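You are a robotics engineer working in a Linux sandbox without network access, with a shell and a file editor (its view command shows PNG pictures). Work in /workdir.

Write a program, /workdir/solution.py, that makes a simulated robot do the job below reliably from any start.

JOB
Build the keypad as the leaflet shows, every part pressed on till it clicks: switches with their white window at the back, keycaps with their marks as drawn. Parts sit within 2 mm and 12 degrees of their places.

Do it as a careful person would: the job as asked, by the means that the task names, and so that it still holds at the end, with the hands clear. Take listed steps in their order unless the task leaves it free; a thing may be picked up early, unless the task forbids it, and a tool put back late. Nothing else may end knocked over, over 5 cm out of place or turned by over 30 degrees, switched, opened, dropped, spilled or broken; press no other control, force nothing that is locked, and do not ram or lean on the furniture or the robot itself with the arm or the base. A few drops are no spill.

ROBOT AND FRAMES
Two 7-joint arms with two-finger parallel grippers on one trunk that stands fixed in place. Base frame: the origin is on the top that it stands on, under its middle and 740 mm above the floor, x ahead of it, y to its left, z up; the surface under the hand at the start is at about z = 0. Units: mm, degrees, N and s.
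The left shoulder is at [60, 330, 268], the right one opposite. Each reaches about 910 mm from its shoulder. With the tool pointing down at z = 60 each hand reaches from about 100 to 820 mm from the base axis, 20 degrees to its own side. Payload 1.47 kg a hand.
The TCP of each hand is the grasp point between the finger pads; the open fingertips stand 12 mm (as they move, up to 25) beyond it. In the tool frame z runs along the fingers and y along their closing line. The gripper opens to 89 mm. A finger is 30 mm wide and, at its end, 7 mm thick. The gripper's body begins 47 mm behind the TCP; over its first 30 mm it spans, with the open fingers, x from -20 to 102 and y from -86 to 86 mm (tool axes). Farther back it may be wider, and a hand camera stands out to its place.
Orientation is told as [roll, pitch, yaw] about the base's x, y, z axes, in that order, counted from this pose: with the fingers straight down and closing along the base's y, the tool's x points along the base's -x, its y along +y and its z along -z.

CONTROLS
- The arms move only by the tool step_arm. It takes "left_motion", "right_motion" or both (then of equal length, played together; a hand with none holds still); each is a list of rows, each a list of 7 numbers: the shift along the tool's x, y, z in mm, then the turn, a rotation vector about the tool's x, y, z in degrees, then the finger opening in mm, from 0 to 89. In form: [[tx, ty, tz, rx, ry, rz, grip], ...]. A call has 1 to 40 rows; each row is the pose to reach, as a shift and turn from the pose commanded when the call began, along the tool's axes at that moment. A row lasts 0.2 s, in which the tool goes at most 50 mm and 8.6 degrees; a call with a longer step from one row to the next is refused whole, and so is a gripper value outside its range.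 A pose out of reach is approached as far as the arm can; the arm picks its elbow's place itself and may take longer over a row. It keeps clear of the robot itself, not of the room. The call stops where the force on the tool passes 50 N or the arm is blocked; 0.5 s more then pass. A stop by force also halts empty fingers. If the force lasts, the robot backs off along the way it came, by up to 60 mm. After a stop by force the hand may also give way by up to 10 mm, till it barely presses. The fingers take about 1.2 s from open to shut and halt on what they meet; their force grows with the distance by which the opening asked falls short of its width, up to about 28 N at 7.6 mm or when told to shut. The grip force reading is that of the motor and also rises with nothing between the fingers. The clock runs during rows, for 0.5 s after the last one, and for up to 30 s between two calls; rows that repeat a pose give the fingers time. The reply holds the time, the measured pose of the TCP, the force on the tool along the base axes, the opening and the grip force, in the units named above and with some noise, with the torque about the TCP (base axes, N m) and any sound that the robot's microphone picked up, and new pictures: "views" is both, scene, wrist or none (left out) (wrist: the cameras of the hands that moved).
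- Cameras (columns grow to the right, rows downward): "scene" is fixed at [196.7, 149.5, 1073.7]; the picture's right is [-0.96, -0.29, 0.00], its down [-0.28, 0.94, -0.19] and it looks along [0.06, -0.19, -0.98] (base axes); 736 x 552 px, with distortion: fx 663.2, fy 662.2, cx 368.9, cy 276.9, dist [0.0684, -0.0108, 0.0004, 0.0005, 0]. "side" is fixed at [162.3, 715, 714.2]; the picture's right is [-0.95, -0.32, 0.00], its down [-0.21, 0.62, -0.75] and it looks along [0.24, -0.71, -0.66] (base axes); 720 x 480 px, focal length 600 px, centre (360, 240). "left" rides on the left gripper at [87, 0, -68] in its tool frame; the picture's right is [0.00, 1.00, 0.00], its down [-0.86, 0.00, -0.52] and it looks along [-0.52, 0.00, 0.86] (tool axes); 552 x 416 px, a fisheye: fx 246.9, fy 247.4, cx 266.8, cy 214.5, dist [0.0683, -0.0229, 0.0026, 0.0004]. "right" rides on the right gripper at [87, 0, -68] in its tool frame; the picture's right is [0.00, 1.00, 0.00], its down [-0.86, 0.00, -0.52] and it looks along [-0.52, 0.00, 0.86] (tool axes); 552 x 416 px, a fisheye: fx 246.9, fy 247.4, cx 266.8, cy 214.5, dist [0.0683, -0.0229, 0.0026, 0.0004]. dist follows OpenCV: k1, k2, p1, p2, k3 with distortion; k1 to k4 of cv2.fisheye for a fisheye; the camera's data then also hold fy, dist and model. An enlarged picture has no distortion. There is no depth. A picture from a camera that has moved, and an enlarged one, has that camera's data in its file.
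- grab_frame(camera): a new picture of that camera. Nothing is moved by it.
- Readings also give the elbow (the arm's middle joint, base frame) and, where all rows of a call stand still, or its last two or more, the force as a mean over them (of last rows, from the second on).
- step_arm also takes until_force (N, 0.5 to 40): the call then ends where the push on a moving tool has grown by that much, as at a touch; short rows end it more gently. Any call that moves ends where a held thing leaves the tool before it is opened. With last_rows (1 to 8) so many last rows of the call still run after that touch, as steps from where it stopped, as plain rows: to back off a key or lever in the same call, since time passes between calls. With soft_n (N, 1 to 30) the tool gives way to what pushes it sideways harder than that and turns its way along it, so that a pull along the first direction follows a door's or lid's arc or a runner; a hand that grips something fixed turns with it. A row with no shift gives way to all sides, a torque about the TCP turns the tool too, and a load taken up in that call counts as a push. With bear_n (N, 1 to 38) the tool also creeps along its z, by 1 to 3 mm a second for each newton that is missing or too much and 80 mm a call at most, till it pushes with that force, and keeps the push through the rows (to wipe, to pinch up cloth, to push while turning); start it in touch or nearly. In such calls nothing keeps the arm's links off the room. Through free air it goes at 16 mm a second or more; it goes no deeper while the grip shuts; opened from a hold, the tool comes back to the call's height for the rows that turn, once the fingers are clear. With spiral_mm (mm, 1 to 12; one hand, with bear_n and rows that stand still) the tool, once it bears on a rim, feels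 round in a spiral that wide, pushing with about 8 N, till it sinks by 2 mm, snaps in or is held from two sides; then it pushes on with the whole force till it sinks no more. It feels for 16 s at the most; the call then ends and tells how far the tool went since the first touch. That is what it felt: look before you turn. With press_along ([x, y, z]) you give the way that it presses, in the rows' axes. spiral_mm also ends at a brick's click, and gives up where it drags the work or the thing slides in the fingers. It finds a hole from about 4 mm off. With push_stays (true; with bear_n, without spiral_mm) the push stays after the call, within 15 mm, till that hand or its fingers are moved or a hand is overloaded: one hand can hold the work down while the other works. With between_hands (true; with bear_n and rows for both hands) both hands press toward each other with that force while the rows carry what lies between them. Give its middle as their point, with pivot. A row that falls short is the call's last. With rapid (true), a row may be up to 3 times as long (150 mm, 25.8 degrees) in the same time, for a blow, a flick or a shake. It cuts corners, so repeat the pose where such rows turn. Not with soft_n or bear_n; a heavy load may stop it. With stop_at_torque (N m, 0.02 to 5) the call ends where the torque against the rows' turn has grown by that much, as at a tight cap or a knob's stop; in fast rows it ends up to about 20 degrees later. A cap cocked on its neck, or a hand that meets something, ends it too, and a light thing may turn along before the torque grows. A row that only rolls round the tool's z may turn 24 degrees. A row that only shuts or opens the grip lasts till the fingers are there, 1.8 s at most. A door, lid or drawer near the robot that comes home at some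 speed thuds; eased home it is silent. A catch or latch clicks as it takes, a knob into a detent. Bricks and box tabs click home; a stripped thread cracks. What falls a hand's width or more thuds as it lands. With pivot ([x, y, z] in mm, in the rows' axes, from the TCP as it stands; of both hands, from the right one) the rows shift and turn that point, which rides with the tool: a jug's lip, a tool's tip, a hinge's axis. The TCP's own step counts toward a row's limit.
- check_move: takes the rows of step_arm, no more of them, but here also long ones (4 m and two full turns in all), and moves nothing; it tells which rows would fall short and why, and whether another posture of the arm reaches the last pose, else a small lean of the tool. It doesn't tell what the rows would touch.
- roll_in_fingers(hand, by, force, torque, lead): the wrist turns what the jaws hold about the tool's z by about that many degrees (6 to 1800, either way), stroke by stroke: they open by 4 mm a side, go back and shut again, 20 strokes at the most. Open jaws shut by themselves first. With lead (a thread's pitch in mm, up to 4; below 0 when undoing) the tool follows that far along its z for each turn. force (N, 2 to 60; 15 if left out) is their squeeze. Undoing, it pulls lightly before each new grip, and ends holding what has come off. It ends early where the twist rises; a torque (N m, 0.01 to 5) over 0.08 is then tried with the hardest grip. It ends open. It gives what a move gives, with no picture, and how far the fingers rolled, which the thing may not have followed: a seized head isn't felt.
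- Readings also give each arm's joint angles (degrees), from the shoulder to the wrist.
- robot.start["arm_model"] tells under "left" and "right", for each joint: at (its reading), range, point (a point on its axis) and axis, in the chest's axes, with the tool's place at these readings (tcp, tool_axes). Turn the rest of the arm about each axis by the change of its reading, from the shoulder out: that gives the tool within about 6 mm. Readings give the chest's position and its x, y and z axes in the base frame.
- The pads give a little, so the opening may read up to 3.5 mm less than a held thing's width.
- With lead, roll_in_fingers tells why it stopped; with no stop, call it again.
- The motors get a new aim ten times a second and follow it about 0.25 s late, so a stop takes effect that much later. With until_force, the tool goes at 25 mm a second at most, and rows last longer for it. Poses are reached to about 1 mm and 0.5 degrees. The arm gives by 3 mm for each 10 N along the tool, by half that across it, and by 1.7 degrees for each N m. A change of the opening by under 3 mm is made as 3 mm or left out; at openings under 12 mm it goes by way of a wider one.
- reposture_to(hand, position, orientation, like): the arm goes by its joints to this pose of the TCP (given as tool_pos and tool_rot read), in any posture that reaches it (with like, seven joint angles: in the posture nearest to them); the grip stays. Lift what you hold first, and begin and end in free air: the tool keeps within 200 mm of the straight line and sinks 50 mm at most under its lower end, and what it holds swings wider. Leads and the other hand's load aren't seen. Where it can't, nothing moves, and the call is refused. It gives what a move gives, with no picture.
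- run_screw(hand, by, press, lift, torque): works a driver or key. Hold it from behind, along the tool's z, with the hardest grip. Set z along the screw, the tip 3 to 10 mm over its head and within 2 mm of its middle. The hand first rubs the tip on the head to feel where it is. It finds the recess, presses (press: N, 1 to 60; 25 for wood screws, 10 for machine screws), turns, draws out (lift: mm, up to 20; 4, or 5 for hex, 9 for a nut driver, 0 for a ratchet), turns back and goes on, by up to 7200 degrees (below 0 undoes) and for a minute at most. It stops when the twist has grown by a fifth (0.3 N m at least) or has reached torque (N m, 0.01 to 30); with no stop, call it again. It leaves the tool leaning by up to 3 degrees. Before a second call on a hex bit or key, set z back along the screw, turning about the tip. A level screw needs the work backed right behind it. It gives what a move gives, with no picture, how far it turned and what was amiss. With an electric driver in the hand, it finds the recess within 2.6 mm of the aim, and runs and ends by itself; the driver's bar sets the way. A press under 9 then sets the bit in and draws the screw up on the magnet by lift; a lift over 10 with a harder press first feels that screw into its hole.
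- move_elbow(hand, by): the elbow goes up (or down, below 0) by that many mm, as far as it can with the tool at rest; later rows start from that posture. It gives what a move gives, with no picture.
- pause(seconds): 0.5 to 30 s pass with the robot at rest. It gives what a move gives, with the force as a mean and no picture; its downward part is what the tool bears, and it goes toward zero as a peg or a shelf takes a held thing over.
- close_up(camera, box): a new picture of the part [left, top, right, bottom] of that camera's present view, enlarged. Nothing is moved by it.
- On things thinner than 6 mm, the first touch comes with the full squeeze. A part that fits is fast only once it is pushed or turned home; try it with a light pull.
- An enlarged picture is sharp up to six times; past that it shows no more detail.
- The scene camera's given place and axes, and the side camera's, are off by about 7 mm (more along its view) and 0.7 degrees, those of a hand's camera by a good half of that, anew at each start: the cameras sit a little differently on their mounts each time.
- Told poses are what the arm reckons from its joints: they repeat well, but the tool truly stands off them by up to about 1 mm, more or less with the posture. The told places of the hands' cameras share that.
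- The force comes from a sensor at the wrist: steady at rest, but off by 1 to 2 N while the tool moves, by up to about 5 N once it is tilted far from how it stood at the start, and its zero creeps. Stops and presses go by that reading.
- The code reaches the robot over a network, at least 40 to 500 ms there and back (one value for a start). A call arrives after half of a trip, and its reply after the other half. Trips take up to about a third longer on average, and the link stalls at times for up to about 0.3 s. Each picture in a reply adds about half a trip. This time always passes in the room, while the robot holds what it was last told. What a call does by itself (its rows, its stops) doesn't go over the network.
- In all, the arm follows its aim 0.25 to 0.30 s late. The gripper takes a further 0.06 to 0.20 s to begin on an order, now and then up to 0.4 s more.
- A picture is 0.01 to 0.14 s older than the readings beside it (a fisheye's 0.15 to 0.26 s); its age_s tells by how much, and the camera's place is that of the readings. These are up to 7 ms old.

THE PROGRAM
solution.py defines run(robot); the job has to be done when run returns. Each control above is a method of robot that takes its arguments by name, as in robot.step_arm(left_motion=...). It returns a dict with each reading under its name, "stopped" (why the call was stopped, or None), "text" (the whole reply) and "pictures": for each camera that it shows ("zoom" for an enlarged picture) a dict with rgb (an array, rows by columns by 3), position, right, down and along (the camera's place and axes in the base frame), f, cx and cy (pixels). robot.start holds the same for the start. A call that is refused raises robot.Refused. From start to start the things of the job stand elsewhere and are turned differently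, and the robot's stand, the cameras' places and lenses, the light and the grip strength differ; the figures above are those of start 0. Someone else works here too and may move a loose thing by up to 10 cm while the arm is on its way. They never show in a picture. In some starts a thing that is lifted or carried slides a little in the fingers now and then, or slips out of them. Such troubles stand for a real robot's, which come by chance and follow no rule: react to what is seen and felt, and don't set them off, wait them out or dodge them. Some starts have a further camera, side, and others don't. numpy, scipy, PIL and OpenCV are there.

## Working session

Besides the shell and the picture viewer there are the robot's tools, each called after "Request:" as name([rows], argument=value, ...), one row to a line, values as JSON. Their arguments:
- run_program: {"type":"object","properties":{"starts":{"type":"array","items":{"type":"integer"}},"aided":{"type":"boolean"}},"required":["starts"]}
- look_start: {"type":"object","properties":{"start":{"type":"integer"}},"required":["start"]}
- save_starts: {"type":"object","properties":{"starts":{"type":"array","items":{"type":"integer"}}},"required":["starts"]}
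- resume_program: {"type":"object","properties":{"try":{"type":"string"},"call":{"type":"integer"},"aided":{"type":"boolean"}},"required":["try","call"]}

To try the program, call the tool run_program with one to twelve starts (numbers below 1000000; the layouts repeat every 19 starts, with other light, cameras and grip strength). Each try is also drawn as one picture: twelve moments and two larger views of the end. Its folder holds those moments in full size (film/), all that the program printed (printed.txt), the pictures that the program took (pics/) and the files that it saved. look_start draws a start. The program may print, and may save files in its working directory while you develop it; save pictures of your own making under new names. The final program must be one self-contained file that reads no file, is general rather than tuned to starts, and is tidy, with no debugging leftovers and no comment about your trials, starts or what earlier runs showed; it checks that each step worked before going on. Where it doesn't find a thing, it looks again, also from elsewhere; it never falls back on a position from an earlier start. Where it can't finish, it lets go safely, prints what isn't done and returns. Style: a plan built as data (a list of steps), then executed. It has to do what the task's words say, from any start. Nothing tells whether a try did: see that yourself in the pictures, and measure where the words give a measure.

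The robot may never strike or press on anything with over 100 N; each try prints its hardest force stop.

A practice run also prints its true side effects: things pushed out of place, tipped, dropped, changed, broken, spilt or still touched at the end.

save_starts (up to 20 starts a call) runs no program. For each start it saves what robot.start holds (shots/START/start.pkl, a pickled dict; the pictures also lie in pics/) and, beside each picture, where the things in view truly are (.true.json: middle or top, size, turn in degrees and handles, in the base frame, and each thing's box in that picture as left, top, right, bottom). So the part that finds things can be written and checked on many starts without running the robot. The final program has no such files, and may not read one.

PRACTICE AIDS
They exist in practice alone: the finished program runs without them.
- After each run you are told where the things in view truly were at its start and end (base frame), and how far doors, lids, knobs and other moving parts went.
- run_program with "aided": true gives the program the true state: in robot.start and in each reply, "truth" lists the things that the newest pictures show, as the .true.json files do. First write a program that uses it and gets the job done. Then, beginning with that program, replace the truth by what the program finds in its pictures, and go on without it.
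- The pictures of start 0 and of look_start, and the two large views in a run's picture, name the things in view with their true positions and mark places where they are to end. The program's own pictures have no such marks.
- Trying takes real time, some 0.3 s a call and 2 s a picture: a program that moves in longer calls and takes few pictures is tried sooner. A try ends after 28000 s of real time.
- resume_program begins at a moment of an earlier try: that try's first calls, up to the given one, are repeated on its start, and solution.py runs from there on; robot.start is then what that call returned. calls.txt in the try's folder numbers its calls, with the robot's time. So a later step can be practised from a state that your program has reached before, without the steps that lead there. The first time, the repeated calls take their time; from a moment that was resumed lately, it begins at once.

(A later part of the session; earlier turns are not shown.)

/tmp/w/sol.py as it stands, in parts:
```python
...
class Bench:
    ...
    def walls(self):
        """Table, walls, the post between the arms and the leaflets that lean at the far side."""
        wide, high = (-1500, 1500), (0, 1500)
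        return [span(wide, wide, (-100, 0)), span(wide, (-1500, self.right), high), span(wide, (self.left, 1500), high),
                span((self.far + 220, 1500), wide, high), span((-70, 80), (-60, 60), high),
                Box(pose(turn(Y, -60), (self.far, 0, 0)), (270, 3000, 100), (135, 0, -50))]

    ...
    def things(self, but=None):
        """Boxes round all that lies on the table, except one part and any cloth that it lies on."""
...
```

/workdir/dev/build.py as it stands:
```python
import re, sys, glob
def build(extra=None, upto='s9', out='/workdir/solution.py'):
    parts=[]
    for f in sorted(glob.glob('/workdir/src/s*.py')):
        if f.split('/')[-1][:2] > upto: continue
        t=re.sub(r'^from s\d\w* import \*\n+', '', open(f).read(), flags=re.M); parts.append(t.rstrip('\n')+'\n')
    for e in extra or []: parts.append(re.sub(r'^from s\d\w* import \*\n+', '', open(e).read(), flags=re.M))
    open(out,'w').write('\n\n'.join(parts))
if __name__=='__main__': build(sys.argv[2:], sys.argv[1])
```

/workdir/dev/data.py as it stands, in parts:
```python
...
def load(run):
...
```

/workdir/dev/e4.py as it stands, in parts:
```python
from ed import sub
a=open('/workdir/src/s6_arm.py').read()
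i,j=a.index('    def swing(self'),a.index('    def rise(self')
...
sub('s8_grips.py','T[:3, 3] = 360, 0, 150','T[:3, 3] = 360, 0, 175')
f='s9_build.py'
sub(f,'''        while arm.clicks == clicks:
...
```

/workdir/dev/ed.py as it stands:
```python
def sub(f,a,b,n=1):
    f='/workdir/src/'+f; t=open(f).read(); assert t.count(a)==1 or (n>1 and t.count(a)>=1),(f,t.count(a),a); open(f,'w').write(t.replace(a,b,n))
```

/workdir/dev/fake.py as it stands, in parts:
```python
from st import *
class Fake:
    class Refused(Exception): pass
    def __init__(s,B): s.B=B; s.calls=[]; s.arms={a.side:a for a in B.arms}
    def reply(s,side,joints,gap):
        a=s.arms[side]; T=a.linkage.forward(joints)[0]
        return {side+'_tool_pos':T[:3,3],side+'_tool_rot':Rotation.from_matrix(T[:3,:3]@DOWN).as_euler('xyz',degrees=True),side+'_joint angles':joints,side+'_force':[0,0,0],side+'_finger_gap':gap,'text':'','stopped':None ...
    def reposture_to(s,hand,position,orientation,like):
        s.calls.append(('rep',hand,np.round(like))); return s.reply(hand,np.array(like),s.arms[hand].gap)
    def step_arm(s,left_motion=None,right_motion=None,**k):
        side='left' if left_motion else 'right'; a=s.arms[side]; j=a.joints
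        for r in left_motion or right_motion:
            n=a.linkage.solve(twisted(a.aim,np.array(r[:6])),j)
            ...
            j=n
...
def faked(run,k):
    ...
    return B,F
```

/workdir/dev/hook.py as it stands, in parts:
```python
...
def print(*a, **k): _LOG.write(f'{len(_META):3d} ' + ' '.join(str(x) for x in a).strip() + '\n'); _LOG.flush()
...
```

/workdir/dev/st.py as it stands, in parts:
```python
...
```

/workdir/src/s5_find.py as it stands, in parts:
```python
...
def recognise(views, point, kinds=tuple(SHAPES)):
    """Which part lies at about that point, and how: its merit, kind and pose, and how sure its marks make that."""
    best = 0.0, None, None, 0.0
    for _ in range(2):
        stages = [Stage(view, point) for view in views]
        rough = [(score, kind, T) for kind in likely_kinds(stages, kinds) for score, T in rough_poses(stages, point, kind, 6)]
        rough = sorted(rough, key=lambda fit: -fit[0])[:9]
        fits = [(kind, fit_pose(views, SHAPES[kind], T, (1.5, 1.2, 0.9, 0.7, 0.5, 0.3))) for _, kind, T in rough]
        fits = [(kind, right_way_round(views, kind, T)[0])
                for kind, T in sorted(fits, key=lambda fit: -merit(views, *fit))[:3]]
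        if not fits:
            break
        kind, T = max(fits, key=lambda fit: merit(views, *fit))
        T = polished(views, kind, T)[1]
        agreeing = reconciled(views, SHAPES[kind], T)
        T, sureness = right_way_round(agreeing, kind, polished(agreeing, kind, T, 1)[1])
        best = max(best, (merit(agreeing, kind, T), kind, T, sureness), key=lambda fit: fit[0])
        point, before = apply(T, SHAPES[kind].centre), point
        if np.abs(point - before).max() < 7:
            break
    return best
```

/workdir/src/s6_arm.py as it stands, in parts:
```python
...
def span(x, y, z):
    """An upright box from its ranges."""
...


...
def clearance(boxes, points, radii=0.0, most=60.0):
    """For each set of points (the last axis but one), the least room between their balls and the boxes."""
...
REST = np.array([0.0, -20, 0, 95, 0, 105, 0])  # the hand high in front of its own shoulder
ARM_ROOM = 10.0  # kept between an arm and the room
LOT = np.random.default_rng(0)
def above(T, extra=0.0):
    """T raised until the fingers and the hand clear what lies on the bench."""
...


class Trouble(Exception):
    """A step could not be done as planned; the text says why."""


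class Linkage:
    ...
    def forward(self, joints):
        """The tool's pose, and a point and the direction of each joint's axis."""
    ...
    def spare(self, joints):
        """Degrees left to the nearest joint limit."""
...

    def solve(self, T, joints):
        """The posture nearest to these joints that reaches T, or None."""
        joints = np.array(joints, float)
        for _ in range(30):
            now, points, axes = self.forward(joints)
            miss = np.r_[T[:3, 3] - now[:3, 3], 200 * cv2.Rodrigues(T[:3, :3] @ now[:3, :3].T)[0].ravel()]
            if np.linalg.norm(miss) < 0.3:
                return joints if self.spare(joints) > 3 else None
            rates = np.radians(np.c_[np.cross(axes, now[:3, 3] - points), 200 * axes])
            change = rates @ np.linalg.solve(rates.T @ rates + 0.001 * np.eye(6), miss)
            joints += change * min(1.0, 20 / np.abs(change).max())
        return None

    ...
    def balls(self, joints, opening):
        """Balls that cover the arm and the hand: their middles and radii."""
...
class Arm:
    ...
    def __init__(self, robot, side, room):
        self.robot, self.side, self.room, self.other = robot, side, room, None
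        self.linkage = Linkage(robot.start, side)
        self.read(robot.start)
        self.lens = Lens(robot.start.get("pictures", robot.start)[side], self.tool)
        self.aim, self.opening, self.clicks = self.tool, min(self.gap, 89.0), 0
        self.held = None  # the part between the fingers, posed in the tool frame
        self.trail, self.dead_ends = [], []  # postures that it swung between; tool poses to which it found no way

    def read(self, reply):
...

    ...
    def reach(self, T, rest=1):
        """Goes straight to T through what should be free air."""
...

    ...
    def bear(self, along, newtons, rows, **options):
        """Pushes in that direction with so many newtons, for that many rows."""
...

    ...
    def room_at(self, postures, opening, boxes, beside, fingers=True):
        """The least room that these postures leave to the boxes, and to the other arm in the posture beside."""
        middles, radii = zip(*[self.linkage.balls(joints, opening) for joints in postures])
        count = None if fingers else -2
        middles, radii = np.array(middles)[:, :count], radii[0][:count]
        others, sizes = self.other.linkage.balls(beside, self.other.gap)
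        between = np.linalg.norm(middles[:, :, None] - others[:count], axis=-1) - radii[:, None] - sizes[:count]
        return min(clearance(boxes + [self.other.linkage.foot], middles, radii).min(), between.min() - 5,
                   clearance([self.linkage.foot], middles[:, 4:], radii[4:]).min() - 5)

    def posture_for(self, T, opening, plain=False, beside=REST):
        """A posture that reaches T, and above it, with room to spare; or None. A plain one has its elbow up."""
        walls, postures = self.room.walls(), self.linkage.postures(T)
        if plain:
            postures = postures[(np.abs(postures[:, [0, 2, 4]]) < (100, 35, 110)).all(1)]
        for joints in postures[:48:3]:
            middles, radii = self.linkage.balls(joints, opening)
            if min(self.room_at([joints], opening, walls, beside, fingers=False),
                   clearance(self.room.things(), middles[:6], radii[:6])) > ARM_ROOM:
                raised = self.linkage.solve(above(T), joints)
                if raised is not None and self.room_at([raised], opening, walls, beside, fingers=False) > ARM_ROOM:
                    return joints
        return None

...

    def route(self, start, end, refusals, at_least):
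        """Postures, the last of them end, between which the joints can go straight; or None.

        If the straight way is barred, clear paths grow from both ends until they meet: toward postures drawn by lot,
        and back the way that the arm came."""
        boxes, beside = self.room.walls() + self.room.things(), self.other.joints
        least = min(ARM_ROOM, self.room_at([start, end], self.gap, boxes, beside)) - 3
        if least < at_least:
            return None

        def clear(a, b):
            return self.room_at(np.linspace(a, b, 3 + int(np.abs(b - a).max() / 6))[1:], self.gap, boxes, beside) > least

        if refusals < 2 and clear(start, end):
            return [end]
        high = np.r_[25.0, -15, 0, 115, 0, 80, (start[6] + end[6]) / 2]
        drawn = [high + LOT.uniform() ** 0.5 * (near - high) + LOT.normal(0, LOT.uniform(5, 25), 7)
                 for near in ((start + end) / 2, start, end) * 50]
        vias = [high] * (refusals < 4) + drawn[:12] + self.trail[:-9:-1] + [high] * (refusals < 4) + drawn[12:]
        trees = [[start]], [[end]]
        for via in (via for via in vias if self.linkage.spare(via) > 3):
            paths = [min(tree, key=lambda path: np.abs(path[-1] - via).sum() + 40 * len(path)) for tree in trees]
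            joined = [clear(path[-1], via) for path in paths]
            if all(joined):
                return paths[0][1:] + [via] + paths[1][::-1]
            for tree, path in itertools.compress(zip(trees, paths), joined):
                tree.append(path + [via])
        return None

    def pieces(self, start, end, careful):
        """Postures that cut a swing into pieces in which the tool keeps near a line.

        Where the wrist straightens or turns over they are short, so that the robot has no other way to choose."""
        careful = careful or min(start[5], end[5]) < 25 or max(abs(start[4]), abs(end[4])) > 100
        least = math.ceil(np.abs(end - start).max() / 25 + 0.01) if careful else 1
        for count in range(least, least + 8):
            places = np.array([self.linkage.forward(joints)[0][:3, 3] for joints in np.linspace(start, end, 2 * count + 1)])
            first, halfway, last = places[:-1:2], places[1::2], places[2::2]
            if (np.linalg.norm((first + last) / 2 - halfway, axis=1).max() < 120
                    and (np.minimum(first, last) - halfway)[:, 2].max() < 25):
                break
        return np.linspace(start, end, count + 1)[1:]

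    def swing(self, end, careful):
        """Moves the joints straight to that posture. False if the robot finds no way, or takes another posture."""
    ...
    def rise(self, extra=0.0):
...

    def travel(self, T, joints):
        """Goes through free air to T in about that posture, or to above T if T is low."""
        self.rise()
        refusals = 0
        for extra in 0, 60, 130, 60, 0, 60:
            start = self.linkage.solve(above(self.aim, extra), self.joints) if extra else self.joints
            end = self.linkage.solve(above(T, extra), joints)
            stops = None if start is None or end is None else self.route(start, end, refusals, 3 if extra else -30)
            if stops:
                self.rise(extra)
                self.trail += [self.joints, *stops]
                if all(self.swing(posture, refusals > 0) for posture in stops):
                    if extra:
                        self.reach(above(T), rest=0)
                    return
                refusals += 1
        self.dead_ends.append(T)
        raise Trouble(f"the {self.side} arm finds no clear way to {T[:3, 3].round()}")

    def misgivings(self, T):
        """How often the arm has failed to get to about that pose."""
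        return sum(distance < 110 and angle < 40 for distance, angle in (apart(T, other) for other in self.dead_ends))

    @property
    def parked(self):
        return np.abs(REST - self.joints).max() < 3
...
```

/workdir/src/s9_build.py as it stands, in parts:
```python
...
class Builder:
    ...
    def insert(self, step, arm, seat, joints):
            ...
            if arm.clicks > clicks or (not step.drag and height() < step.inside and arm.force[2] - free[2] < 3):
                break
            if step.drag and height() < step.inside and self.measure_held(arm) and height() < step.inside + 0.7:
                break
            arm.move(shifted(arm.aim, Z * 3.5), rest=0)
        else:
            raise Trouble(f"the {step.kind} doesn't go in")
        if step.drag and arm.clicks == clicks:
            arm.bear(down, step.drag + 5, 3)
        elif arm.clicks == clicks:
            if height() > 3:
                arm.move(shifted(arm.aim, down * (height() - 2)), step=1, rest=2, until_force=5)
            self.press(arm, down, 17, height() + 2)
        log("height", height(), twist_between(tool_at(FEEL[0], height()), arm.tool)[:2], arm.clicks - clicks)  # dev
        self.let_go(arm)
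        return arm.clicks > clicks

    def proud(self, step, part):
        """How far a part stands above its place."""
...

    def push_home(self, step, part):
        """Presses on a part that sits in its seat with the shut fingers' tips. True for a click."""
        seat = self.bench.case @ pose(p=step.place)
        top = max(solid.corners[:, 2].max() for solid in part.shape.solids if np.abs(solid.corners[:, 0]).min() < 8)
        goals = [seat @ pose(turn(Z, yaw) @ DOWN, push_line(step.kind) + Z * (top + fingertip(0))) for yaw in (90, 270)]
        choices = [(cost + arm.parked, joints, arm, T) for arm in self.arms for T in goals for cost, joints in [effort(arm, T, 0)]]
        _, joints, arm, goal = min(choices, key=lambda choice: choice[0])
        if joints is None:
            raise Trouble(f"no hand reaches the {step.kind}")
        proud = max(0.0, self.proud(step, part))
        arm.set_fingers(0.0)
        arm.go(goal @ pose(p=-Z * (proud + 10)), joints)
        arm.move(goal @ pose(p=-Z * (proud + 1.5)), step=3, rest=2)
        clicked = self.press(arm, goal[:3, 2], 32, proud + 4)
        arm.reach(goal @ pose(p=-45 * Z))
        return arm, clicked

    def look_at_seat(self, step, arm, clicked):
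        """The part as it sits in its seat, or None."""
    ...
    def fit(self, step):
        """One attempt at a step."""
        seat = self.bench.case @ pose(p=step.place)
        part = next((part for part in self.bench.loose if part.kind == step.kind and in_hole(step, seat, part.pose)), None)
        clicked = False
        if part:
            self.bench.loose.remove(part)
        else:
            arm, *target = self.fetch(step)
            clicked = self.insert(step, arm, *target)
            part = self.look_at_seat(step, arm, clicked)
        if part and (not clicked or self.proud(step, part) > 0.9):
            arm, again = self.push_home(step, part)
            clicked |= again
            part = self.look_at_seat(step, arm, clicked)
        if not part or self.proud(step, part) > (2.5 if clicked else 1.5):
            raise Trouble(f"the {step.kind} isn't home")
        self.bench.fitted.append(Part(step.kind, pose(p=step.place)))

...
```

Request:
resume_program(try="026_start2", call=617, aided=true)

```text
start 2: the program ran to its end; ended at 977 s after 70 calls; force stops 0; side effects: none; picture: runs/027_start2/film.png
truly, at the start (base frame, mm): keypad case middle [381.0, -35.0, 26.0], turned -96.0 degrees; key switch middle [196.0, 238.0, 8.0], turned -144.0 degrees; key switch middle [188.0, 197.0, 9.0], turned 140.0 degrees; key switch middle [226.0, 167.0, 17.0], turned -74.0 degrees; key switch middle [327.0, 304.0, 17.0], turned -130.0 degrees; key switch middle [355.0, 215.0, 19.0], turned 0.0 degrees; key switch middle [371.0, 116.0, 17.0], turned -111.0 degrees; red keycap middle [340.0, -195.0, 13.0], turned -90.0 degrees; white keycap middle [298.0, -159.0, 13.0], turned 167.0 degrees; blue keycap middle [391.0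, -294.0, 13.0], turned -163.0 degrees; yellow keycap middle [303.0, -229.0, 13.0], turned -163.0 degrees; grey keycap middle [373.0, -154.0, 13.0], turned -3.0 degrees; green keycap middle [257.0, -201.0, 13.0], turned -149.0 degrees; knurled knob middle [464.0, 131.0, 16.0], turned 46.0 degrees; knurled knob middle [460.0, -244.0, 16.0], turned -10.0 degrees; controller module middle [404.0, 323.0, 14.0], turned 24.0 degrees
truly, at the end (base frame, mm): keypad case middle [381.0, -36.0, 26.0], turned -96.0 degrees; key switch middle [342.0, -19.0, 31.0], turned -96.0 degrees; key switch middle [344.0, 0.0, 31.0], turned -96.0 degrees; key switch middle [385.0, -23.0, 31.0], turned -96.0 degrees; key switch middle [346.0, 19.0, 31.0], turned -96.0 degrees; key switch middle [386.0, -4.0, 31.0], turned -96.0 degrees; key switch middle [388.0, 15.0, 31.0], turned -96.0 degrees; red keycap middle [340.0, -195.0, 13.0], turned -90.0 degrees; white keycap middle [298.0, -159.0, 13.0], turned 167.0 degrees; blue keycap middle [391.0, -294.0, 13.0], turned -163.0 degrees; yellow keycap middle [303.0, -229.0, 13.0], turned -163.0 degrees; grey keycap middle [373.0, -154.0, 13.0], turned -3.0 degrees; green keycap middle [257.0, -201.0, 13.0], turned -149.0 degrees; knurled knob middle [464.0, 131.0, 16.0], turned 46.0 degrees; knurled knob middle [460.0, -244.0, 16.0], turned -10.0 degrees; controller module middle [407.0, -80.0, 38.0], turned -96.0 degrees
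 11 The keypad is built.
```

```bash
cd /workdir; dev/lg 027_start2 . | cut -c1-150
```

```text
 0 ==== step controller (40.0, 30.0, 11.0)
 0 STATE 0 pick_one call 617 t []
 0 pick left controller [403.78 322.23 13.95] 0.22 5.56 17.8 [0. 0. -2.93] [0. 0. -1.]
 2 refit 0.82 0.79 [0.24 -0.26 0.2 0.62 0.06 0.12]
 2 arrived [-0.06 -0.3 -0.03 0.2 0.06 -0.01] [-0.4 0. -0.4]
 2 shut [-0.1 -0.21 -0.13 0.2 0.06 -0.01] 18.0 17.8 [-0.24 0.4 -0.65]
 3 held 18.0 [-0.26 -0.1 -0.23] [0.48 0.14 -0.05] 0.61 [0.61, 0.61, 0.48]
 3 STATE 1 insert call 634 t [900.0]
 4 case 1 [0.13 0.42 -0.21 -0.08 -0. -0.11] 30.02 0.67
 5 held 18.0 [-0.12 0.07 0.12] [0.17 -0.19 -0.] 0.69 [0.69, 0.69, 0.69]
 6 case 2 [0.02 -0.14 0.13 -0.02 -0.02 -0.07] 30.15 0.64
 6 peck [0. 0.] [-0.01 0.09] [-0.84 -0.23 0. -0.26 -0.51 -0.2] 2.11 [2.09 -2.38 -11.6] 0
 7 held 18.0 [-0.09 0.01 0.09] [0.12 -0.15 0.04] 0.68 [0.68, 0.67, 0.67]
 7 height 0.51 [-0.77 -0.08] 1
 9 case 1 [-0.16 -0.54 0.31 0.02 0.02 -0.05] 30.46 0.67
 9 seated [-0.15 -0.1 1.66 0.21 0.36 0.01] 0.79
 9 press 0.0 0.0 [0. 0. 0.]
 9 press 0.9 -0.12 [-0.01 0.18 -0.]
 9 press 1.9 0.02 [-0.23 0.25 -0.]
 9 press 2.9 -0.02 [-0.21 0.12 -0.]
 9 press 3.2 1.25 [-0.34 0.11 -0.]
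 9 press 3.3 2.58 [-0.68 0.5 -0.]
 9 press 3.3 4.53 [-1.43 1.37 -0.]
 9 press 3.3 5.75 [-0.54 1.56 -0.]
 9 press 3.4 6.81 [-0.47 0.48 -0.]
 9 press 3.4 8.64 [-1.16 1.29 -0.]
 9 press 3.9 10.53 [-1.91 2.07 -0.]
 9 press 4.1 12.02 [-2.46 2.67 -0.01]
 9 press 4.7 12.33 [-2.35 1.78 -0.]
 9 press 4.9 12.74 [-1.3 1.72 -0.]
 9 press 5.0 14.7 [-1.96 2.58 -0.]
 9 press 5.1 16.56 [-2.68 3.4 -0.01]
 9 press 5.2 17.13 [-1.75 2.45 -0.]
 9 press 5.2 18.95 [-2.38 3.21 -0.]
 9 press 5.2 20.83 [-3.08 4.03 -0.01]
 9 press 5.3 20.15 [-2.69 2.43 -0.01]
 9 press 5.4 21.2 [-1.77 2.64 -0.]
 9 press 5.9 22.24 [-2. 2.25 -0.]
 9 pressed False 5.9 [-2.05 2.25 22.24]
 11 case 1 [0.38 0.09 -0.54 0.02 -0.02 -0.13] 29.91 0.7
 11 seated [0.03 -0.16 -1.03 -2.1 -0.61 -0.1] 0.73
 11 The keypad is built.
```

```bash
cd /workdir; for f in runs/02[26]*/log.txt; do sed 's/\[/ /; s/\]/ /' $f | awk '/==== step/{k=$4} $2=="seated"{print k,$5}'; done | python -c "
import sys,collections
d=collections.defaultdict(list)
for l in sys.stdin: k,v=l.split(); d['cap' if k in 'red white blue yellow grey green'.split() else k].append(float(v))
for k,v in d.items(): print(k,sorted(v))"
```

```text
switch [0.04, 0.1, 0.14, 0.18, 0.18, 0.19, 0.19, 0.2, 0.2, 0.2, 0.2, 0.23, 0.23, 0.23, 0.24, 0.24, 0.24, 0.25, 0.26, 0.28, 0.3, 0.32, 0.32, 0.33, 0.33, 0.34, 0.34, 0.34, 0.34, 0.35, 0.36, 0.39, 0.41, 0.42, 0.43, 0.48, 0.49, 0.52, 0.53, 0.54, 0.56, 0.59, 0.6, 0.62, 0.64, 0.67, 0.67, 0.67, 0.68, 0.69, 0.7, 0.71, 0.74, 0.75, 0.77, 0.84, 0.85, 0.93, 1.03]
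display [-0.5, -0.45, -0.4, -0.39, -0.3, -0.26, -0.16, -0.07, 0.06, 3.55]
controller [-0.35, 0.02, 0.05, 0.73, 1.02, 1.03, 1.33, 1.36, 1.49, 1.82, 4.21]
cap [-0.29, -0.03, 0.12, 0.13, 0.19, 0.2, 0.21, 0.21, 0.21, 0.22, 0.24, 0.27, 0.28, 0.3, 0.3, 0.31, 0.32, 0.35, 0.35, 0.37, 0.4, 0.41, 0.42, 0.43, 0.44, 0.47, 0.47, 0.49, 0.5, 0.5, 0.5, 0.51, 0.55, 0.58, 0.6, 0.63, 0.69, 0.7, 0.71, 0.71, 0.79, 0.81, 0.82, 0.84, 0.87, 0.89, 0.94, 0.97, 0.98, 1.01, 1.27]
knob [-0.54, -0.51, -0.33, -0.28, -0.24, -0.2, -0.19, -0.15, -0.15, -0.15, -0.12, -0.09, -0.09, -0.06, -0.01, 0.09]
```

```bash
cd /workdir/dev; python - <<'EOF'
from ed import sub
sub('s9_build.py','''            arm.bear(down, step.drag + 5, 3)
''','''            arm.bear(down, step.drag + 3, 9)
''')
sub('s9_build.py','''        if part and (not clicked or self.proud(step, part) > 0.9):
            arm, again = self.push_home(step, part)
            clicked |= again
            part = self.look_at_seat(step, arm, clicked)
''','''        for _ in range(2):
            if part and (not clicked or self.proud(step, part) > 1.1):
                arm, heard = self.push_home(step, part, 15 if clicked else 32)
                clicked = clicked or heard
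                part = self.look_at_seat(step, arm, clicked)
''')
sub('s9_build.py','''    def push_home(self, step, part):
        """Presses on a part that sits in its seat with the shut fingers' tips. True for a click."""''','''    def push_home(self, step, part, most):
        """Presses on a part in its seat with the shut fingers' tips. Gives the arm, and whether it clicked."""''')
sub('s9_build.py','''goal[:3, 2], 32, proud + 4)''','''goal[:3, 2], most, proud + 4.5)''')
EOF
cd ..; python dev/build.py s9 dev/hook.py
```

```text
(no output)
```

Request:
resume_program(try="026_start2", call=617, aided=true)

```text
start 2: the program ran to its end; ended at 1053 s after 125 calls; force stops 0; side effects: none; picture: runs/028_start2/film.png
truly, at the start (base frame, mm): keypad case middle [381.0, -35.0, 26.0], turned -96.0 degrees; key switch middle [196.0, 238.0, 8.0], turned -144.0 degrees; key switch middle [188.0, 197.0, 9.0], turned 140.0 degrees; key switch middle [226.0, 167.0, 17.0], turned -74.0 degrees; key switch middle [327.0, 304.0, 17.0], turned -130.0 degrees; key switch middle [355.0, 215.0, 19.0], turned 0.0 degrees; key switch middle [371.0, 116.0, 17.0], turned -111.0 degrees; red keycap middle [340.0, -195.0, 13.0], turned -90.0 degrees; white keycap middle [298.0, -159.0, 13.0], turned 167.0 degrees; blue keycap middle [391.0, -294.0, 13.0], turned -163.0 degrees; yellow keycap middle [303.0, -229.0, 13.0], turned -163.0 degrees; grey keycap middle [373.0, -154.0, 13.0], turned -3.0 degrees; green keycap middle [257.0, -201.0, 13.0], turned -149.0 degrees; knurled knob middle [464.0, 131.0, 16.0], turned 46.0 degrees; knurled knob middle [460.0, -244.0, 16.0], turned -10.0 degrees; controller module middle [404.0, 323.0, 14.0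], turned 24.0 degrees
truly, at the end (base frame, mm): keypad case middle [380.0, -35.0, 26.0], turned -96.0 degrees; key switch middle [341.0, -18.0, 31.0], turned -96.0 degrees; key switch middle [343.0, 1.0, 31.0], turned -96.0 degrees; key switch middle [384.0, -22.0, 31.0], turned -96.0 degrees; key switch middle [345.0, 20.0, 31.0], turned -97.0 degrees; key switch middle [386.0, -3.0, 31.0], turned -96.0 degrees; key switch middle [388.0, 16.0, 31.0], turned -97.0 degrees; red keycap middle [340.0, -195.0, 13.0], turned -90.0 degrees; white keycap middle [298.0, -159.0, 13.0], turned 167.0 degrees; blue keycap middle [391.0, -294.0, 13.0], turned -163.0 degrees; yellow keycap middle [303.0, -229.0, 13.0], turned -163.0 degrees; grey keycap middle [373.0, -154.0, 13.0], turned -3.0 degrees; green keycap middle [257.0, -201.0, 13.0], turned -149.0 degrees; knurled knob middle [464.0, 131.0, 16.0], turned 46.0 degrees; knurled knob middle [460.0, -244.0, 16.0], turned -10.0 degrees; controller module middle [406.0, -79.0, 39.0], turned -96.0 degrees
  3 Trouble: the controller slipped out of the left hand.
 29 The keypad is built.
```

```bash
cd /workdir; dev/lg 028_start2 . | cut -c1-150 | tail -22
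```

```text
 16 STATE 3 pick_one call 673 t [958.0]
 16 pick left controller [441.13 223.22 21.14] 0.24 4.46 17.8 [0. 0. -2.93] [0. 0. -1.]
 18 refit 0.81 0.83 [0.22 0.24 0.36 0.01 -0.02 0.03]
 18 arrived [-0.26 -0.2 0.12 -0.03 0.05 0.21] [-0.1 0.5 -0.6]
 18 shut [-0.25 -0.1 -0.88 -0.03 0.05 0.21] 18.0 17.8 [-0.11 0.49 -0.5]
 19 held 18.0 [-0.19 -0.02 0.25] [0.18 0.15 0.48] 0.72 [0.72, 0.72, 0.68]
 19 STATE 4 insert call 697 t [995.4]
 20 case 1 [1.91 -1.26 -0.78 -0.06 -0.01 -0.24] 30.07 0.61
 21 held 18.0 [-0.11 0.05 0.11] [-0.03 -0.06 -0.06] 0.68 [0.68, 0.67, 0.68]
 22 case 2 [-0.04 0.03 -0.07 -0.02 -0.01 0.02] 30.0 0.64
 22 peck [0. 0.] [0.19 -0.26] [-0.82 -0.26 0. 0.06 -0.98 0.13] 4.41 [1.19 -1.97 -13.09] 0
 23 held 18.0 [-0.1 0. 0.13] [-0.09 -0.09 0.] 0.68 [0.68, 0.67, 0.67]
 24 case 1 [0.12 -0.19 0.27 0.04 0.01 0.] 30.27 0.65
 24 peck [-0.27 0.48] [-0.67 -0.29] [-0.53 -0.91 0. -0.39 -0.58 0.03] 4.59 [0.96 1.15 -10.83] 0
 25 held 18.0 [-0.08 0.03 0.05] [-0.07 -0.13 -0.03] 0.67 [0.67, 0.67, 0.67]
 26 case 1 [-1.03 -0.48 0.25 0.02 0.02 -0.19] 30.52 0.67
 26 peck [0.28 -0.48] [0.34 -1.17] [-0.79 -0.45 -0. 0.06 0.37 0.22] 1.89 [1.22 -1.58 -11.65] 0
 27 held 18.0 [-0.1 -0.03 0.16] [-0.01 -0.01 0.16] 0.66 [0.66, 0.66, 0.66]
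 27 height -1.27 [-1.17 -0.26] 1
 29 case 1 [0.16 -0.51 -0.2 0.04 -0.01 -0.2] 30.32 0.64
 29 seated [-0.23 -0.12 0.26 0.31 -0.39 -0.01] 0.78
 29 The keypad is built.
```

```bash
cd /workdir; echo '{"resume":["026_start16",25],"steps":1}' > dev/cfg.json
```

```text
(no output)
```

Request:
resume_program(try="026_start16", call=822, aided=true)

```text
start 16: the program ran to its end; ended at 1334 s after 170 calls; force stops 0; side effects: none; picture: runs/029_start16/film.png
truly, at the start (base frame, mm): keypad case middle [374.0, -63.0, 26.0], turned 44.0 degrees; key switch middle [186.0, 243.0, 9.0], turned -11.0 degrees; key switch middle [285.0, 165.0, 19.0], turned 0.0 degrees; key switch middle [244.0, 127.0, 17.0], turned -153.0 degrees; key switch middle [357.0, 276.0, 17.0], turned -5.0 degrees; key switch middle [397.0, 165.0, 16.0], turned 29.0 degrees; key switch middle [385.0, 105.0, 17.0], turned -89.0 degrees; red keycap middle [340.0, -245.0, 13.0], turned -90.0 degrees; white keycap middle [239.0, -183.0, 13.0], turned 101.0 degrees; blue keycap middle [335.0, -322.0, 13.0], turned -60.0 degrees; yellow keycap middle [189.0, -300.0, 5.0], turned 32.0 degrees; grey keycap middle [340.0, -190.0, 13.0], turned -90.0 degrees; green keycap middle [250.0, -267.0, 13.0], turned 95.0 degrees; knurled knob middle [469.0, -199.0, 16.0], turned 7.0 degrees; knurled knob middle [500.0, -309.0, 16.0], turned -23.0 degrees; controller module middle [468.0, 251.0, 14.0], turned -165.0 degrees
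truly, at the end (base frame, mm): keypad case middle [374.0, -64.0, 26.0], turned 44.0 degrees; key switch middle [393.0, -102.0, 31.0], turned 44.0 degrees; key switch middle [363.0, -71.0, 31.0], turned 44.0 degrees; key switch middle [350.0, -84.0, 31.0], turned 43.0 degrees; key switch middle [336.0, -97.0, 31.0], turned 43.0 degrees; key switch middle [379.0, -115.0, 31.0], turned 44.0 degrees; key switch middle [365.0, -129.0, 31.0], turned 44.0 degrees; red keycap middle [336.0, -97.0, 42.0], turned 44.0 degrees; white keycap middle [350.0, -84.0, 42.0], turned 43.0 degrees; blue keycap middle [363.0, -71.0, 42.0], turned 43.0 degrees; yellow keycap middle [365.0, -129.0, 42.0], turned 43.0 degrees; grey keycap middle [340.0, -190.0, 13.0], turned -90.0 degrees; green keycap middle [250.0, -267.0, 13.0], turned 95.0 degrees; knurled knob middle [469.0, -199.0, 16.0], turned 7.0 degrees; knurled knob middle [500.0, -309.0, 16.0], turned -23.0 degrees; controller module middle [383.0, -14.0, 40.0], turned 45.0 degrees
 23 Trouble: no yellow cap is seen.
 44 The keypad is built.
```

```bash
cd /workdir; dev/lg 029_start16 . | grep -v "press " | cut -c1-170 | tail -40
```

```text
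 11 inspect 1 [138. -259.5 5.] None 0.0 0.0
 11 A view is left out: the right arm finds no clear way to [396. -330. 478.].
 11 A view is left out: the right arm finds no clear way to [396. -330. 478.].
 11 A view is left out: the right arm finds no clear way to [396. -330. 478.].
 11 A view is left out: the right arm finds no clear way to [312. 314. 116.].
 11 A view is left out: the right arm finds no clear way to [292. 307. 107.].
 11 inspect 0 [324. 393. 5.] None 0.0 0.0
 11 A view is left out: the right arm finds no clear way to [396. -330. 478.].
 11 A view is left out: the right arm finds no clear way to [396. -330. 478.].
 11 A view is left out: the right arm finds no clear way to [396. -330. 478.].
 11 A view is left out: the right arm finds no clear way to [287. 42. 124.].
 11 A view is left out: the right arm finds no clear way to [389. 144. 124.].
 11 A view is left out: the right arm finds no clear way to [304. 153. 124.].
 11 inspect 0 [351. 88.5 13.] None 0.0 0.0
 14 comb [373.13 -63.92 28.89] []
 17 comb [359.88 -40.62 28.89] []
 20 comb [319.81 164.56 18.] []
 23 comb [444.72 164.35 15.] []
 23 ==== step yellow cap (-51.05, -40.9, 7.0)
 23 STATE 1 pick_one call 901 t [1198.8]
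 23 Trouble: no yellow cap is seen.
 23 STATE 2 take_stock call 901 t [1198.8]
 33 room -634.5 553.5 531.0 3 [((0.92), 502.0, -309.0), ((0.92), 138.0, -261.0), ((0.9), 470.0, -200.0), ((0.75), 340.0, -190.0), ((0.44), 255.0, -266.0), ((0.12), 380.0,
 36 inspect 3 [138. -261. 5.] yellow cap 0.93 0.12 [134.85 -260.31 0.31] 0.07 25.07
 36 ==== step yellow cap (-51.05, -40.9, 7.0)
 36 STATE 3 pick_one call 949 t [1270.5]
 36 pick left yellow cap [134.85 -260.31 5.31] 0.07 8.55 17.01 [-1.59 0. 5.67] [-0.26 0. -0.97]
 38 refit 0.9 0.87 [-0.8 1.3 -0.43 -0.37 -0.59 -0.08]
 38 arrived [-0.06 0.39 -0.36 0.02 -0.01 0.01] [-0.2 -0.8 1.]
 38 shut [-0. 0.43 -0.48 0.02 -0.01 0.01] 16.8 17.01 [0.12 -0.57 1.12]
 39 held 16.8 [-0.2 -0.1 -0.61] [-0. -0.38 -0.2] 0.75 [0.75, 0.74, 0.75]
 39 STATE 4 insert call 968 t [1304.4]
 40 case 1 [0.15 -0.53 0.42 -0. -0.05 -0.02] 30.19 0.72
 41 held 16.8 [-0. -0.02 -0.04] [0.08 -0.21 -0.12] 0.76 [0.76, 0.76, 0.76]
 42 case 2 [0. 0.09 -0.08 -0.01 -0.01 -0.02] 30.11 0.75
 42 peck [0. 0.] [-0.05 -0.21] [0.5 -0.23 -0.14 -0.14 0.18 -0.16] 0.3 [-1.42 -2.37 -8.49] 1
 42 height 0.3 [0.5 -0.23] 1
 44 case 1 [1.22 0.41 0.38 0.04 -0.01 0.1] 30.49 0.78
 44 seated [0. -0.02 0.09 -0.23 -0.47 -0.26] 0.88
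 44 The keypad is built.
```

```bash
cd /workdir; dev/lg 029_start16 . 0 11 | cut -c1-250 | head -12; sed -n 840,875p runs/029_start16/calls.txt | tr '\n' ';'; cd dev; cat > t_near4.py <<'EOF'
from fake import *
import pickle
M=pickle.load(open('/workdir/runs/029_start16/meta.pkl','rb')); T=M[10]['tool']; print(M[10]['side'],T[:3,3],T[:3,2])
B,F=faked('029_start16',1); bench=B.bench
a=B.arms[1]; print([q.round() for q in a.trail])
def detail(j):
    m,r=a.linkage.balls(j,89); o,s=a.other.linkage.balls(REST,a.other.gap)
    return [round(float(clearance([b],m,r)),0) for b in bench.walls()], round(float(clearance([a.linkage.foot],m[4:],r[4:]))), round((np.linalg.norm(m[:,None]-o,axis=-1)-r[:,None]-s).min())
for q in a.trail: print(q.round(),a.linkage.forward(q)[0][:3,3].round(),detail(q))
EOF
python t_near4.py | tail -32
```

```text
 0 STATE 0 take_stock call 822 t []
 10 room -613.5 556.5 531.0 3 [((0.92), 502.0, -309.0), ((0.92), 138.0, -260.0), ((0.91), 470.0, -200.0), ((0.74), 340.0, -190.0), ((0.43), 254.0, -266.0), ((0.15), 324.0
 11 A view is left out: the right arm finds no clear way to [206. -258. 107.].
 11 A view is left out: the right arm finds no clear way to [277. -163. 130.].
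 11 A view is left out: the right arm finds no clear way to [396. -330. 478.].
 11 A view is left out: the right arm finds no clear way to [396. -330. 478.].
 11 inspect 1 [138. -259.5 5.] None 0.0 0.0
 11 A view is left out: the right arm finds no clear way to [396. -330. 478.].
 11 A view is left out: the right arm finds no clear way to [396. -330. 478.].
 11 A view is left out: the right arm finds no clear way to [396. -330. 478.].
 11 A view is left out: the right arm finds no clear way to [312. 314. 116.].
 11 A view is left out: the right arm finds no clear way to [292. 307. 107.].
840 1081.8 s reposture_to;841 1082.9 s step_arm;842 1082.9 s close_up;843 1085.2 s reposture_to;844 1087.6 s reposture_to;845 1089.2 s step_arm;846 1089.2 s close_up;847 1090.9 s reposture_to;848 1091.9 s step_arm;849 1092.0 s close_up;850 1094.0 s reposture_to;851 1095.0 s step_arm;852 1095.1 s close_up;853 1096.5 s reposture_to;854 1097.5 s step_arm;855 1097.5 s close_up;856 1113.2 s reposture_to;857 1114.4 s reposture_to;858 1116.6 s reposture_to;859 1117.9 s reposture_to;860 1118.9 s step_arm;861 1119.0 s close_up;862 1119.8 s step_arm;863 1150.8 s reposture_to;864 1152.2 s reposture_to;865 1154.0 s reposture_to;866 1155.1 s step_arm;867 1155.1 s close_up;868 1156.9 s reposture_to;869 1157.9 s step_arm;870 1158.0 s close_up;871 1160.2 s reposture_to;872 1161.2 s step_arm;873 1161.3 s close_up;874 1165.4 s reposture_to;875 1166.4 s step_arm;right [  62.3 -192.   107. ] [ 0.3  -0.3  -0.91]
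[array([  1., -20.,  -0.,  95.,  -0., 105.,   0.]), array([ -25., -101.,   -0.,  174.,   11.,   81.,  -24.]), array([ -24., -101.,   -0.,  174.,   11.,   81.,  -24.]), array([ -3., -64.,   2., 168.,   3.,  47.,  -4.]), array([ -3., -64.,   1., 169.,   3.,  47.,  -4.]), array([ 38., -44.,   1., 158., -23.,  46.,  52.]), array([ 39., -44.,   0., 158., -24.,  46.,  53.]), array([ 49., -69.,  16., 166.,  -9.,  67.,  60.]), array([ 48., -69.,  17., 166.,  -8.,  67.,  59.]), array([ 48., -35., -13., 126.,  -2.,  71.,  73.]), array([ 67., -29., -15., 116.,  12.,  62.,  95.]), array([ 78., -36., -15., 177., -22.,  61., 147.]), array([ 98., -44.,  11., 172.,  -5.,  74., 152.]), array([ 97., -44.,  12., 172.,  -4.,  74., 151.]), array([100., -43.,  13., 175.,   3.,  69., 145.]), array([ 78., -36., -15., 177., -22.,  61., 147.]), array([ 47., -32.,  -0., 156.,  -0.,  56.,  92.]), array([ 45., -32.,   2., 156.,   1.,  56.,  91.]), array([ 55.,  12., -11., 113.,   3.,  56.,  88.]), array([ 54.,  12.,  -9., 112.,   2.,  56.,  88.]), array([ 65.,  29.,  -2.,  91., -10.,  83., 156.]), array([ 66.,  29.,  -3.,  91., -10.,  83., 156.]), array([ 63.,  41.,  -7.,  72.,  -9.,  88., 148.]), array([ 63.,  42.,  -7.,  72.,  -9.,  88., 148.]), array([ 41.,  12.,  -2., 112.,   0.,  56., 128.]), array([ 41.,  12.,  -3., 112.,   1.,  56., 128.]), array([ 44., -17.,   4., 144.,   1.,  53., 136.]), array([ 45., -17.,   3., 144.,   1.,  53., 136.]), array([  0., -20.,   0.,  95.,   0., 105.,   0.])]
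[  1. -20.  -0.  95.  -0. 105.   0.] [ 395. -331.  478.] ([60.0, 60.0, 60.0, 60.0, 60.0, 60.0], 60, 471)
[ -25. -101.   -0.  174.   11.   81.  -24.] [ 244. -365.  250.] ([60.0, 60.0, 60.0, 60.0, 60.0, 60.0], 21, 423)
[ -24. -101.   -0.  174.   11.   81.  -24.] [ 244. -366.  250.] ([60.0, 60.0, 60.0, 60.0, 60.0, 60.0], 21, 424)
[ -3. -64.   2. 168.   3.  47.  -4.] [ 354. -336.  250.] ([60.0, 60.0, 60.0, 60.0, 60.0, 60.0], 34, 478)
[ -3. -64.   1. 169.   3.  47.  -4.] [ 354. -336.  249.] ([60.0, 60.0, 60.0, 60.0, 60.0, 60.0], 33, 479)
[ 38. -44.   1. 158. -23.  46.  52.] [ 354. -155.  250.] ([60.0, 60.0, 60.0, 60.0, 60.0, 60.0], 53, 368)
[ 39. -44.   0. 158. -24.  46.  53.] [ 354. -156.  250.] ([60.0, 60.0, 60.0, 60.0, 60.0, 60.0], 53, 369)
[ 49. -69.  16. 166.  -9.  67.  60.] [ 224. -155.  250.] ([60.0, 5.0, 60.0, 60.0, 53.0, 60.0], 52, 350)
[ 48. -69.  17. 166.  -8.  67.  59.] [ 224. -156.  249.] ([60.0, 7.0, 60.0, 60.0, 54.0, 60.0], 51, 350)
[ 48. -35. -13. 126.  -2.  71.  73.] [ 370. -129.  396.] ([60.0, 60.0, 60.0, 60.0, 60.0, 60.0], 60, 321)
[ 67. -29. -15. 116.  12.  62.  95.] [310.  29. 468.] ([60.0, 60.0, 60.0, 60.0, 60.0, 60.0], 60, 171)
[ 78. -36. -15. 177. -22.  61. 147.] [ 145. -224.   59.] ([23.0, 56.0, 60.0, 60.0, 47.0, 60.0], 14, 358)
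[ 98. -44.  11. 172.  -5.  74. 152.] [  62. -192.  114.] ([60.0, 20.0, 60.0, 60.0, 14.0, 60.0], 26, 324)
[ 97. -44.  12. 172.  -4.  74. 151.] [  61. -192.  114.] ([60.0, 19.0, 60.0, 60.0, 13.0, 60.0], 26, 323)
[100. -43.  13. 175.   3.  69. 145.] [  34. -207.   89.] ([54.0, 25.0, 60.0, 60.0, 23.0, 60.0], 19, 338)
[ 78. -36. -15. 177. -22.  61. 147.] [ 145. -224.   59.] ([23.0, 56.0, 60.0, 60.0, 47.0, 60.0], 14, 358)
[ 47. -32.  -0. 156.  -0.  56.  92.] [ 258. -117.  170.] ([60.0, 60.0, 60.0, 60.0, 60.0, 60.0], 60, 353)
[ 45. -32.   2. 156.   1.  56.  91.] [ 258. -118.  170.] ([60.0, 60.0, 60.0, 60.0, 60.0, 60.0], 60, 353)
[ 55.  12. -11. 113.   3.  56.  88.] [422.  33. 170.] ([60.0, 60.0, 60.0, 60.0, 60.0, 60.0], 60, 188)
[ 54.  12.  -9. 112.   2.  56.  88.] [421.  33. 171.] ([60.0, 60.0, 60.0, 60.0, 60.0, 60.0], 60, 187)
[ 65.  29.  -2.  91. -10.  83. 156.] [326.  98. 141.] ([60.0, 60.0, 60.0, 60.0, 22.0, 60.0], 60, 90)
[ 66.  29.  -3.  91. -10.  83. 156.] [325.  98. 141.] ([60.0, 60.0, 60.0, 60.0, 21.0, 60.0], 60, 89)
[ 63.  41.  -7.  72.  -9.  88. 148.] [404. 117. 141.] ([60.0, 60.0, 60.0, 60.0, 19.0, 60.0], 60, 56)
[ 63.  42.  -7.  72.  -9.  88. 148.] [404. 117. 141.] ([60.0, 60.0, 60.0, 60.0, 18.0, 60.0], 60, 56)
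[ 41.  12.  -2. 112.   0.  56. 128.] [462.  -7. 170.] ([60.0, 60.0, 60.0, 60.0, 60.0, 60.0], 60, 233)
[ 41.  12.  -3. 112.   1.  56. 128.] [462.  -7. 171.] ([60.0, 60.0, 60.0, 60.0, 60.0, 60.0], 60, 233)
[ 44. -17.   4. 144.   1.  53. 136.] [303. -65. 170.] ([60.0, 60.0, 60.0, 60.0, 60.0, 60.0], 60, 292)
[ 45. -17.   3. 144.   1.  53. 136.] [302. -65. 170.] ([60.0, 60.0, 60.0, 60.0, 60.0, 60.0], 60, 291)
[  0. -20.   0.  95.   0. 105.   0.] [ 396. -330.  478.] ([60.0, 60.0, 60.0, 60.0, 60.0, 60.0], 60, 470)
```

```bash
cd /workdir/dev; python - <<'EOF'
from ed import sub
t=open('/workdir/src/s6_arm.py').read()
a=t.index('    def route(self'); b=t.index('    def pieces(self')
t=t[:a]+'''    def route(self, start, end, refusals, at_least):
        """Postures, the last of them end, between which the joints can go straight; or None.

        If the straight way is barred, clear paths grow from both ends toward postures drawn by lot until they meet."""
        boxes, beside = self.room.walls() + self.room.things() + [LITTER], self.other.joints
        least = min(ARM_ROOM, self.room_at([start, end], self.gap, boxes, beside)) - 3

        def clear(a, b):
            return self.room_at(between(a, b), self.gap, boxes, beside) > least

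        if least < at_least:
            return None
        if refusals < 2 and clear(start, end):
            return [end]
        high, trees = np.r_[HIGH, (start[6] + end[6]) / 2], ([[start]], [[end]])
        vias = [np.r_[HIGH, angle] for angle in (high[6], start[6], end[6]) if refusals < 4]
        vias += [high + LOT.uniform() ** 0.5 * (near - high) + LOT.normal(0, LOT.uniform(5, 25), 7)
                 for near in ((start + end) / 2, start, end) * 50]
        for via in (via for via in vias if self.linkage.spare(via) > 3):
            paths = [min(tree, key=lambda path: np.abs(path[-1] - via).sum() + 40 * len(path)) for tree in trees]
            joined = [clear(path[-1], via) for path in paths]
            if all(joined):
                return paths[0][1:] + [via] + paths[1][::-1]
            for tree, path in itertools.compress(zip(trees, paths), joined):
                tree.append(path + [via])
        return None

'''+t[b:]
a=t.index('    def travel(self'); b=t.index('    def misgivings(self')
t=t[:a]+'''    def travel(self, T, joints):
        """Goes through free air to T in about that posture, or to above T if T is low.

        If it finds no way, it goes back the way that it last came and tries from there."""
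        self.rise()
        refusals = 0
        for attempt, extra in enumerate((0, 60, 130, 0, 60, 0)):
            while attempt == 3 and self.trail and self.swing(self.trail.pop(), True):
                pass
            start = self.linkage.solve(above(self.aim, extra), self.joints) if extra else self.joints
            end = self.linkage.solve(above(T, extra), joints)
            stops = None if start is None or end is None else self.route(start, end, refusals, 3 if extra else -30)
            if stops:
                self.rise(extra)
                self.trail = [self.joints]
                if all(self.swing(posture, refusals > 0) for posture in stops):
                    self.trail += stops
                    if extra:
                        self.reach(above(T), rest=0)
                    return
                refusals, self.trail = refusals + 1, []
        self.dead_ends.append(T)
        raise Trouble(f"the {self.side} arm finds no clear way to {T[:3, 3].round()}")

'''+t[b:]
open('/workdir/src/s6_arm.py','w').write(t)
sub('s6_arm.py','''            while attempt == 3 and self.trail and self.swing(self.trail.pop(), True):
                pass
''','''            if attempt == 3:
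                self.retreat()
''')
sub('s6_arm.py','''    def travel(self''','''    def retreat(self):
        """Goes back the way that it last came."""
        trail, self.trail = self.trail, []
        for posture in reversed(trail):
            if not self.swing(posture, True):
                break

    def travel(self''')
sub('s6_arm.py','''or to above T if T is low.

        If it finds no way, it goes back the way that it last came and tries from there."""''','''or to above T if T is low."""''')
sub('s6_arm.py','''                self.trail = [self.joints]
                if all(self.swing(posture, refusals > 0) for posture in stops):
                    self.trail += stops
''','''                trail, self.trail = [self.joints, *stops], []
                if all(self.swing(posture, refusals > 0) for posture in stops):
                    self.trail = trail
''')
sub('s6_arm.py','''                refusals, self.trail = refusals + 1, []
''','''                refusals += 1
''')
sub('s6_arm.py','''  # postures that it swung between; tool poses to which it found no way''','''  # the postures on its last way; tool poses to which it found none''')
sub('s6_arm.py','''ARM_ROOM = 10.0''','''HIGH = np.array([25.0, -15, 0, 115, 0, 80])  # the first six joints with the hand high over the bench
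LITTER = span((-1500, 1500), (-1500, 1500), (0, 30))  # where small things may lie unseen
ARM_ROOM = 10.0''')
sub('s6_arm.py','''class Trouble(Exception):''','''def between(start, end):
    """Postures a few degrees apart on the straight way from one to another."""
    return np.linspace(start, end, 3 + int(np.abs(end - start).max() / 6))[1:]


class Trouble(Exception):''')
sub('s6_arm.py','''        between = np.linalg.norm(middles[:, :, None]''','''        gaps = np.linalg.norm(middles[:, :, None]''')
sub('s6_arm.py','''between.min() - 5''','''gaps.min() - 5''')
sub('s6_arm.py','''or None. A plain one has its elbow up."""''','''or None.

        A plain one has its elbow up, and the straight way to it from high over the bench is open."""''')
sub('s6_arm.py','''                if raised is not None and self.room_at([raised], opening, walls, beside, fingers=False) > ARM_ROOM:
                    return joints
''','''                if raised is not None:
                    way = between(np.r_[HIGH, raised[6]], raised) if plain else [raised]
                    if self.room_at(way, opening, walls, beside, fingers=False) > ARM_ROOM:
                        return joints
''')
EOF
(timeout 500 python t_near3.py 1 22 > /tmp/n2.txt 2>&1 &) ; sleep 3; timeout 500 python t_near3.py 2 22 | cut -c1-200; sleep 30; cat /tmp/n2.txt | cut -c1-200
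```

```text
59 -193 views 2 3s 8 | l yellow cap c7.1 w17.4 tip[0. 0. 2.] lean0 axy tool0 J3,5=85,-82 ok 12 0 5s
34 96 views 2 5s 6 | l yellow cap c15.0 w17.6 tip[-12.5   0.    8.4] lean30 axy tool30 J3,5=-10,142 ok 40 4 11s
48 -427 views 2 5s 5 | r yellow cap c15.9 w17.5 tip[ 9.2  0.  12. ] lean45 axy tool45 J3,5=-8,-160 the right arm finds no clear way to [ -29. -408.   83.] 7 0 11s
119 60 views 3 2s 9 | r yellow cap c13.0 w17.6 tip[-12.5   0.    8.4] lean30 axy tool30 J3,5=25,21 ok 9 0 6s
85 163 views 3 3s 8 | l yellow cap c6.8 w17.4 tip[0. 0. 2.] lean0 axy tool0 J3,5=74,-132 ok 26 0 5s
115 449 views 2 5s 9 | l yellow cap c5.3 w23.0 tip[-0.1 -0.1  2. ] lean0 axx tool0 J3,5=-49,148 ok 30 0 15s
154 265 views 3 1s 8 | r yellow cap c8.2 w17.0 tip[-1.6  0.   5.6] lean15 axy tool15 J3,5=30,-13 ok 11 0 2s
159 -28 views 3 0s 8 | l yellow cap c5.7 w17.4 tip[0. 0. 2.] lean0 axy tool0 J3,5=64,-32 ok 10 0 1s
117 -90 views 3 2s 8 | l yellow cap c9.9 w17.0 tip[0.  1.6 5.6] lean15 axx tool15 J3,5=63,-35 ok 10 0 4s
95 185 views 2 5s 4 | l yellow cap c6.3 w17.4 tip[0. 0. 2.] lean0 axy tool0 J3,5=53,-158 ok 21 0 5s
35 -443 views 2 5s 5 | r yellow cap c11.2 w17.0 tip[1.6 0.  5.6] lean15 axy tool15 J3,5=-87,119 ok 34 0 9s
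145 -110 views 3 0s 8 | l yellow cap c6.0 w17.4 tip[0. 0. 2.] lean0 axy tool0 J3,5=65,-54 ok 10 0 1s
97 432 views 2 4s 7 | l yellow cap c11.5 w17.0 tip[-1.6  0.   5.6] lean15 axy tool15 J3,5=-87,136 ok 23 0 6s
162 -181 views 3 0s 8 | l yellow cap c5.5 w17.4 tip[0. 0. 2.] lean0 axy tool0 J3,5=54,-47 ok 10 0 1s
144 -87 views 3 2s 6 | r yellow cap c4.4 w16.7 tip[0. 0. 5.] lean0 axx tool0 J3,5=-2,-1 ok 7 0 3s
24 243 views 2 7s 7 | r yellow cap c16.3 w17.5 tip[ 0.   9.2 12. ] lean45 axx tool45 J3,5=28,-132 ok 18 0 10s
40 -93 views 2 5s 5 | l yellow cap c16.1 w17.4 tip[0.  5.3 8.8] lean30 axx tool30 J3,5=80,-54 ok 13 0 9s
59 240 views 2 4s 6 | l yellow cap c16.7 w17.4 tip[0.  5.3 8.8] lean30 axx tool30 J3,5=88,67 ok 9 0 8s
93 462 views 2 5s 7 | l yellow cap c13.4 w17.0 tip[0.  1.6 5.6] lean15 axx tool15 J3,5=84,145 ok 31 1 7s
129 40 views 3 1s 8 | l yellow cap c7.2 w17.0 tip[-1.6  0.   5.6] lean15 axy tool15 J3,5=-13,34 ok 8 0 2s
44 451 views 1 5s 3 | None  0 0 14s
37 119 views 2 5s 6 | l yellow cap c8.5 w17.0 tip[-1.6  0.   5.6] lean15 axy tool15 J3,5=-0,-127 ok 21 0 8s
112 401 views 2 3s 5 | None  0 0 11s
99 -39 views 3 4s 8 | r yellow cap c13.5 w17.1 tip[-2.2  0.   8.2] lean30 axy tool30 J3,5=-21,38 ok 8 0 6s
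109 -230 views 2 3s 5 | r yellow cap c11.5 w17.0 tip[-1.6  0.   5.6] lean15 axy tool15 J3,5=89,-135 ok 20 0 5s
96 10 views 2 4s 11 | None  0 0 9s
122 276 views 2 3s 6 | l yellow cap c17.1 w17.4 tip[0.  5.3 8.8] lean30 axx tool30 J3,5=91,64 ok 10 0 5s
```

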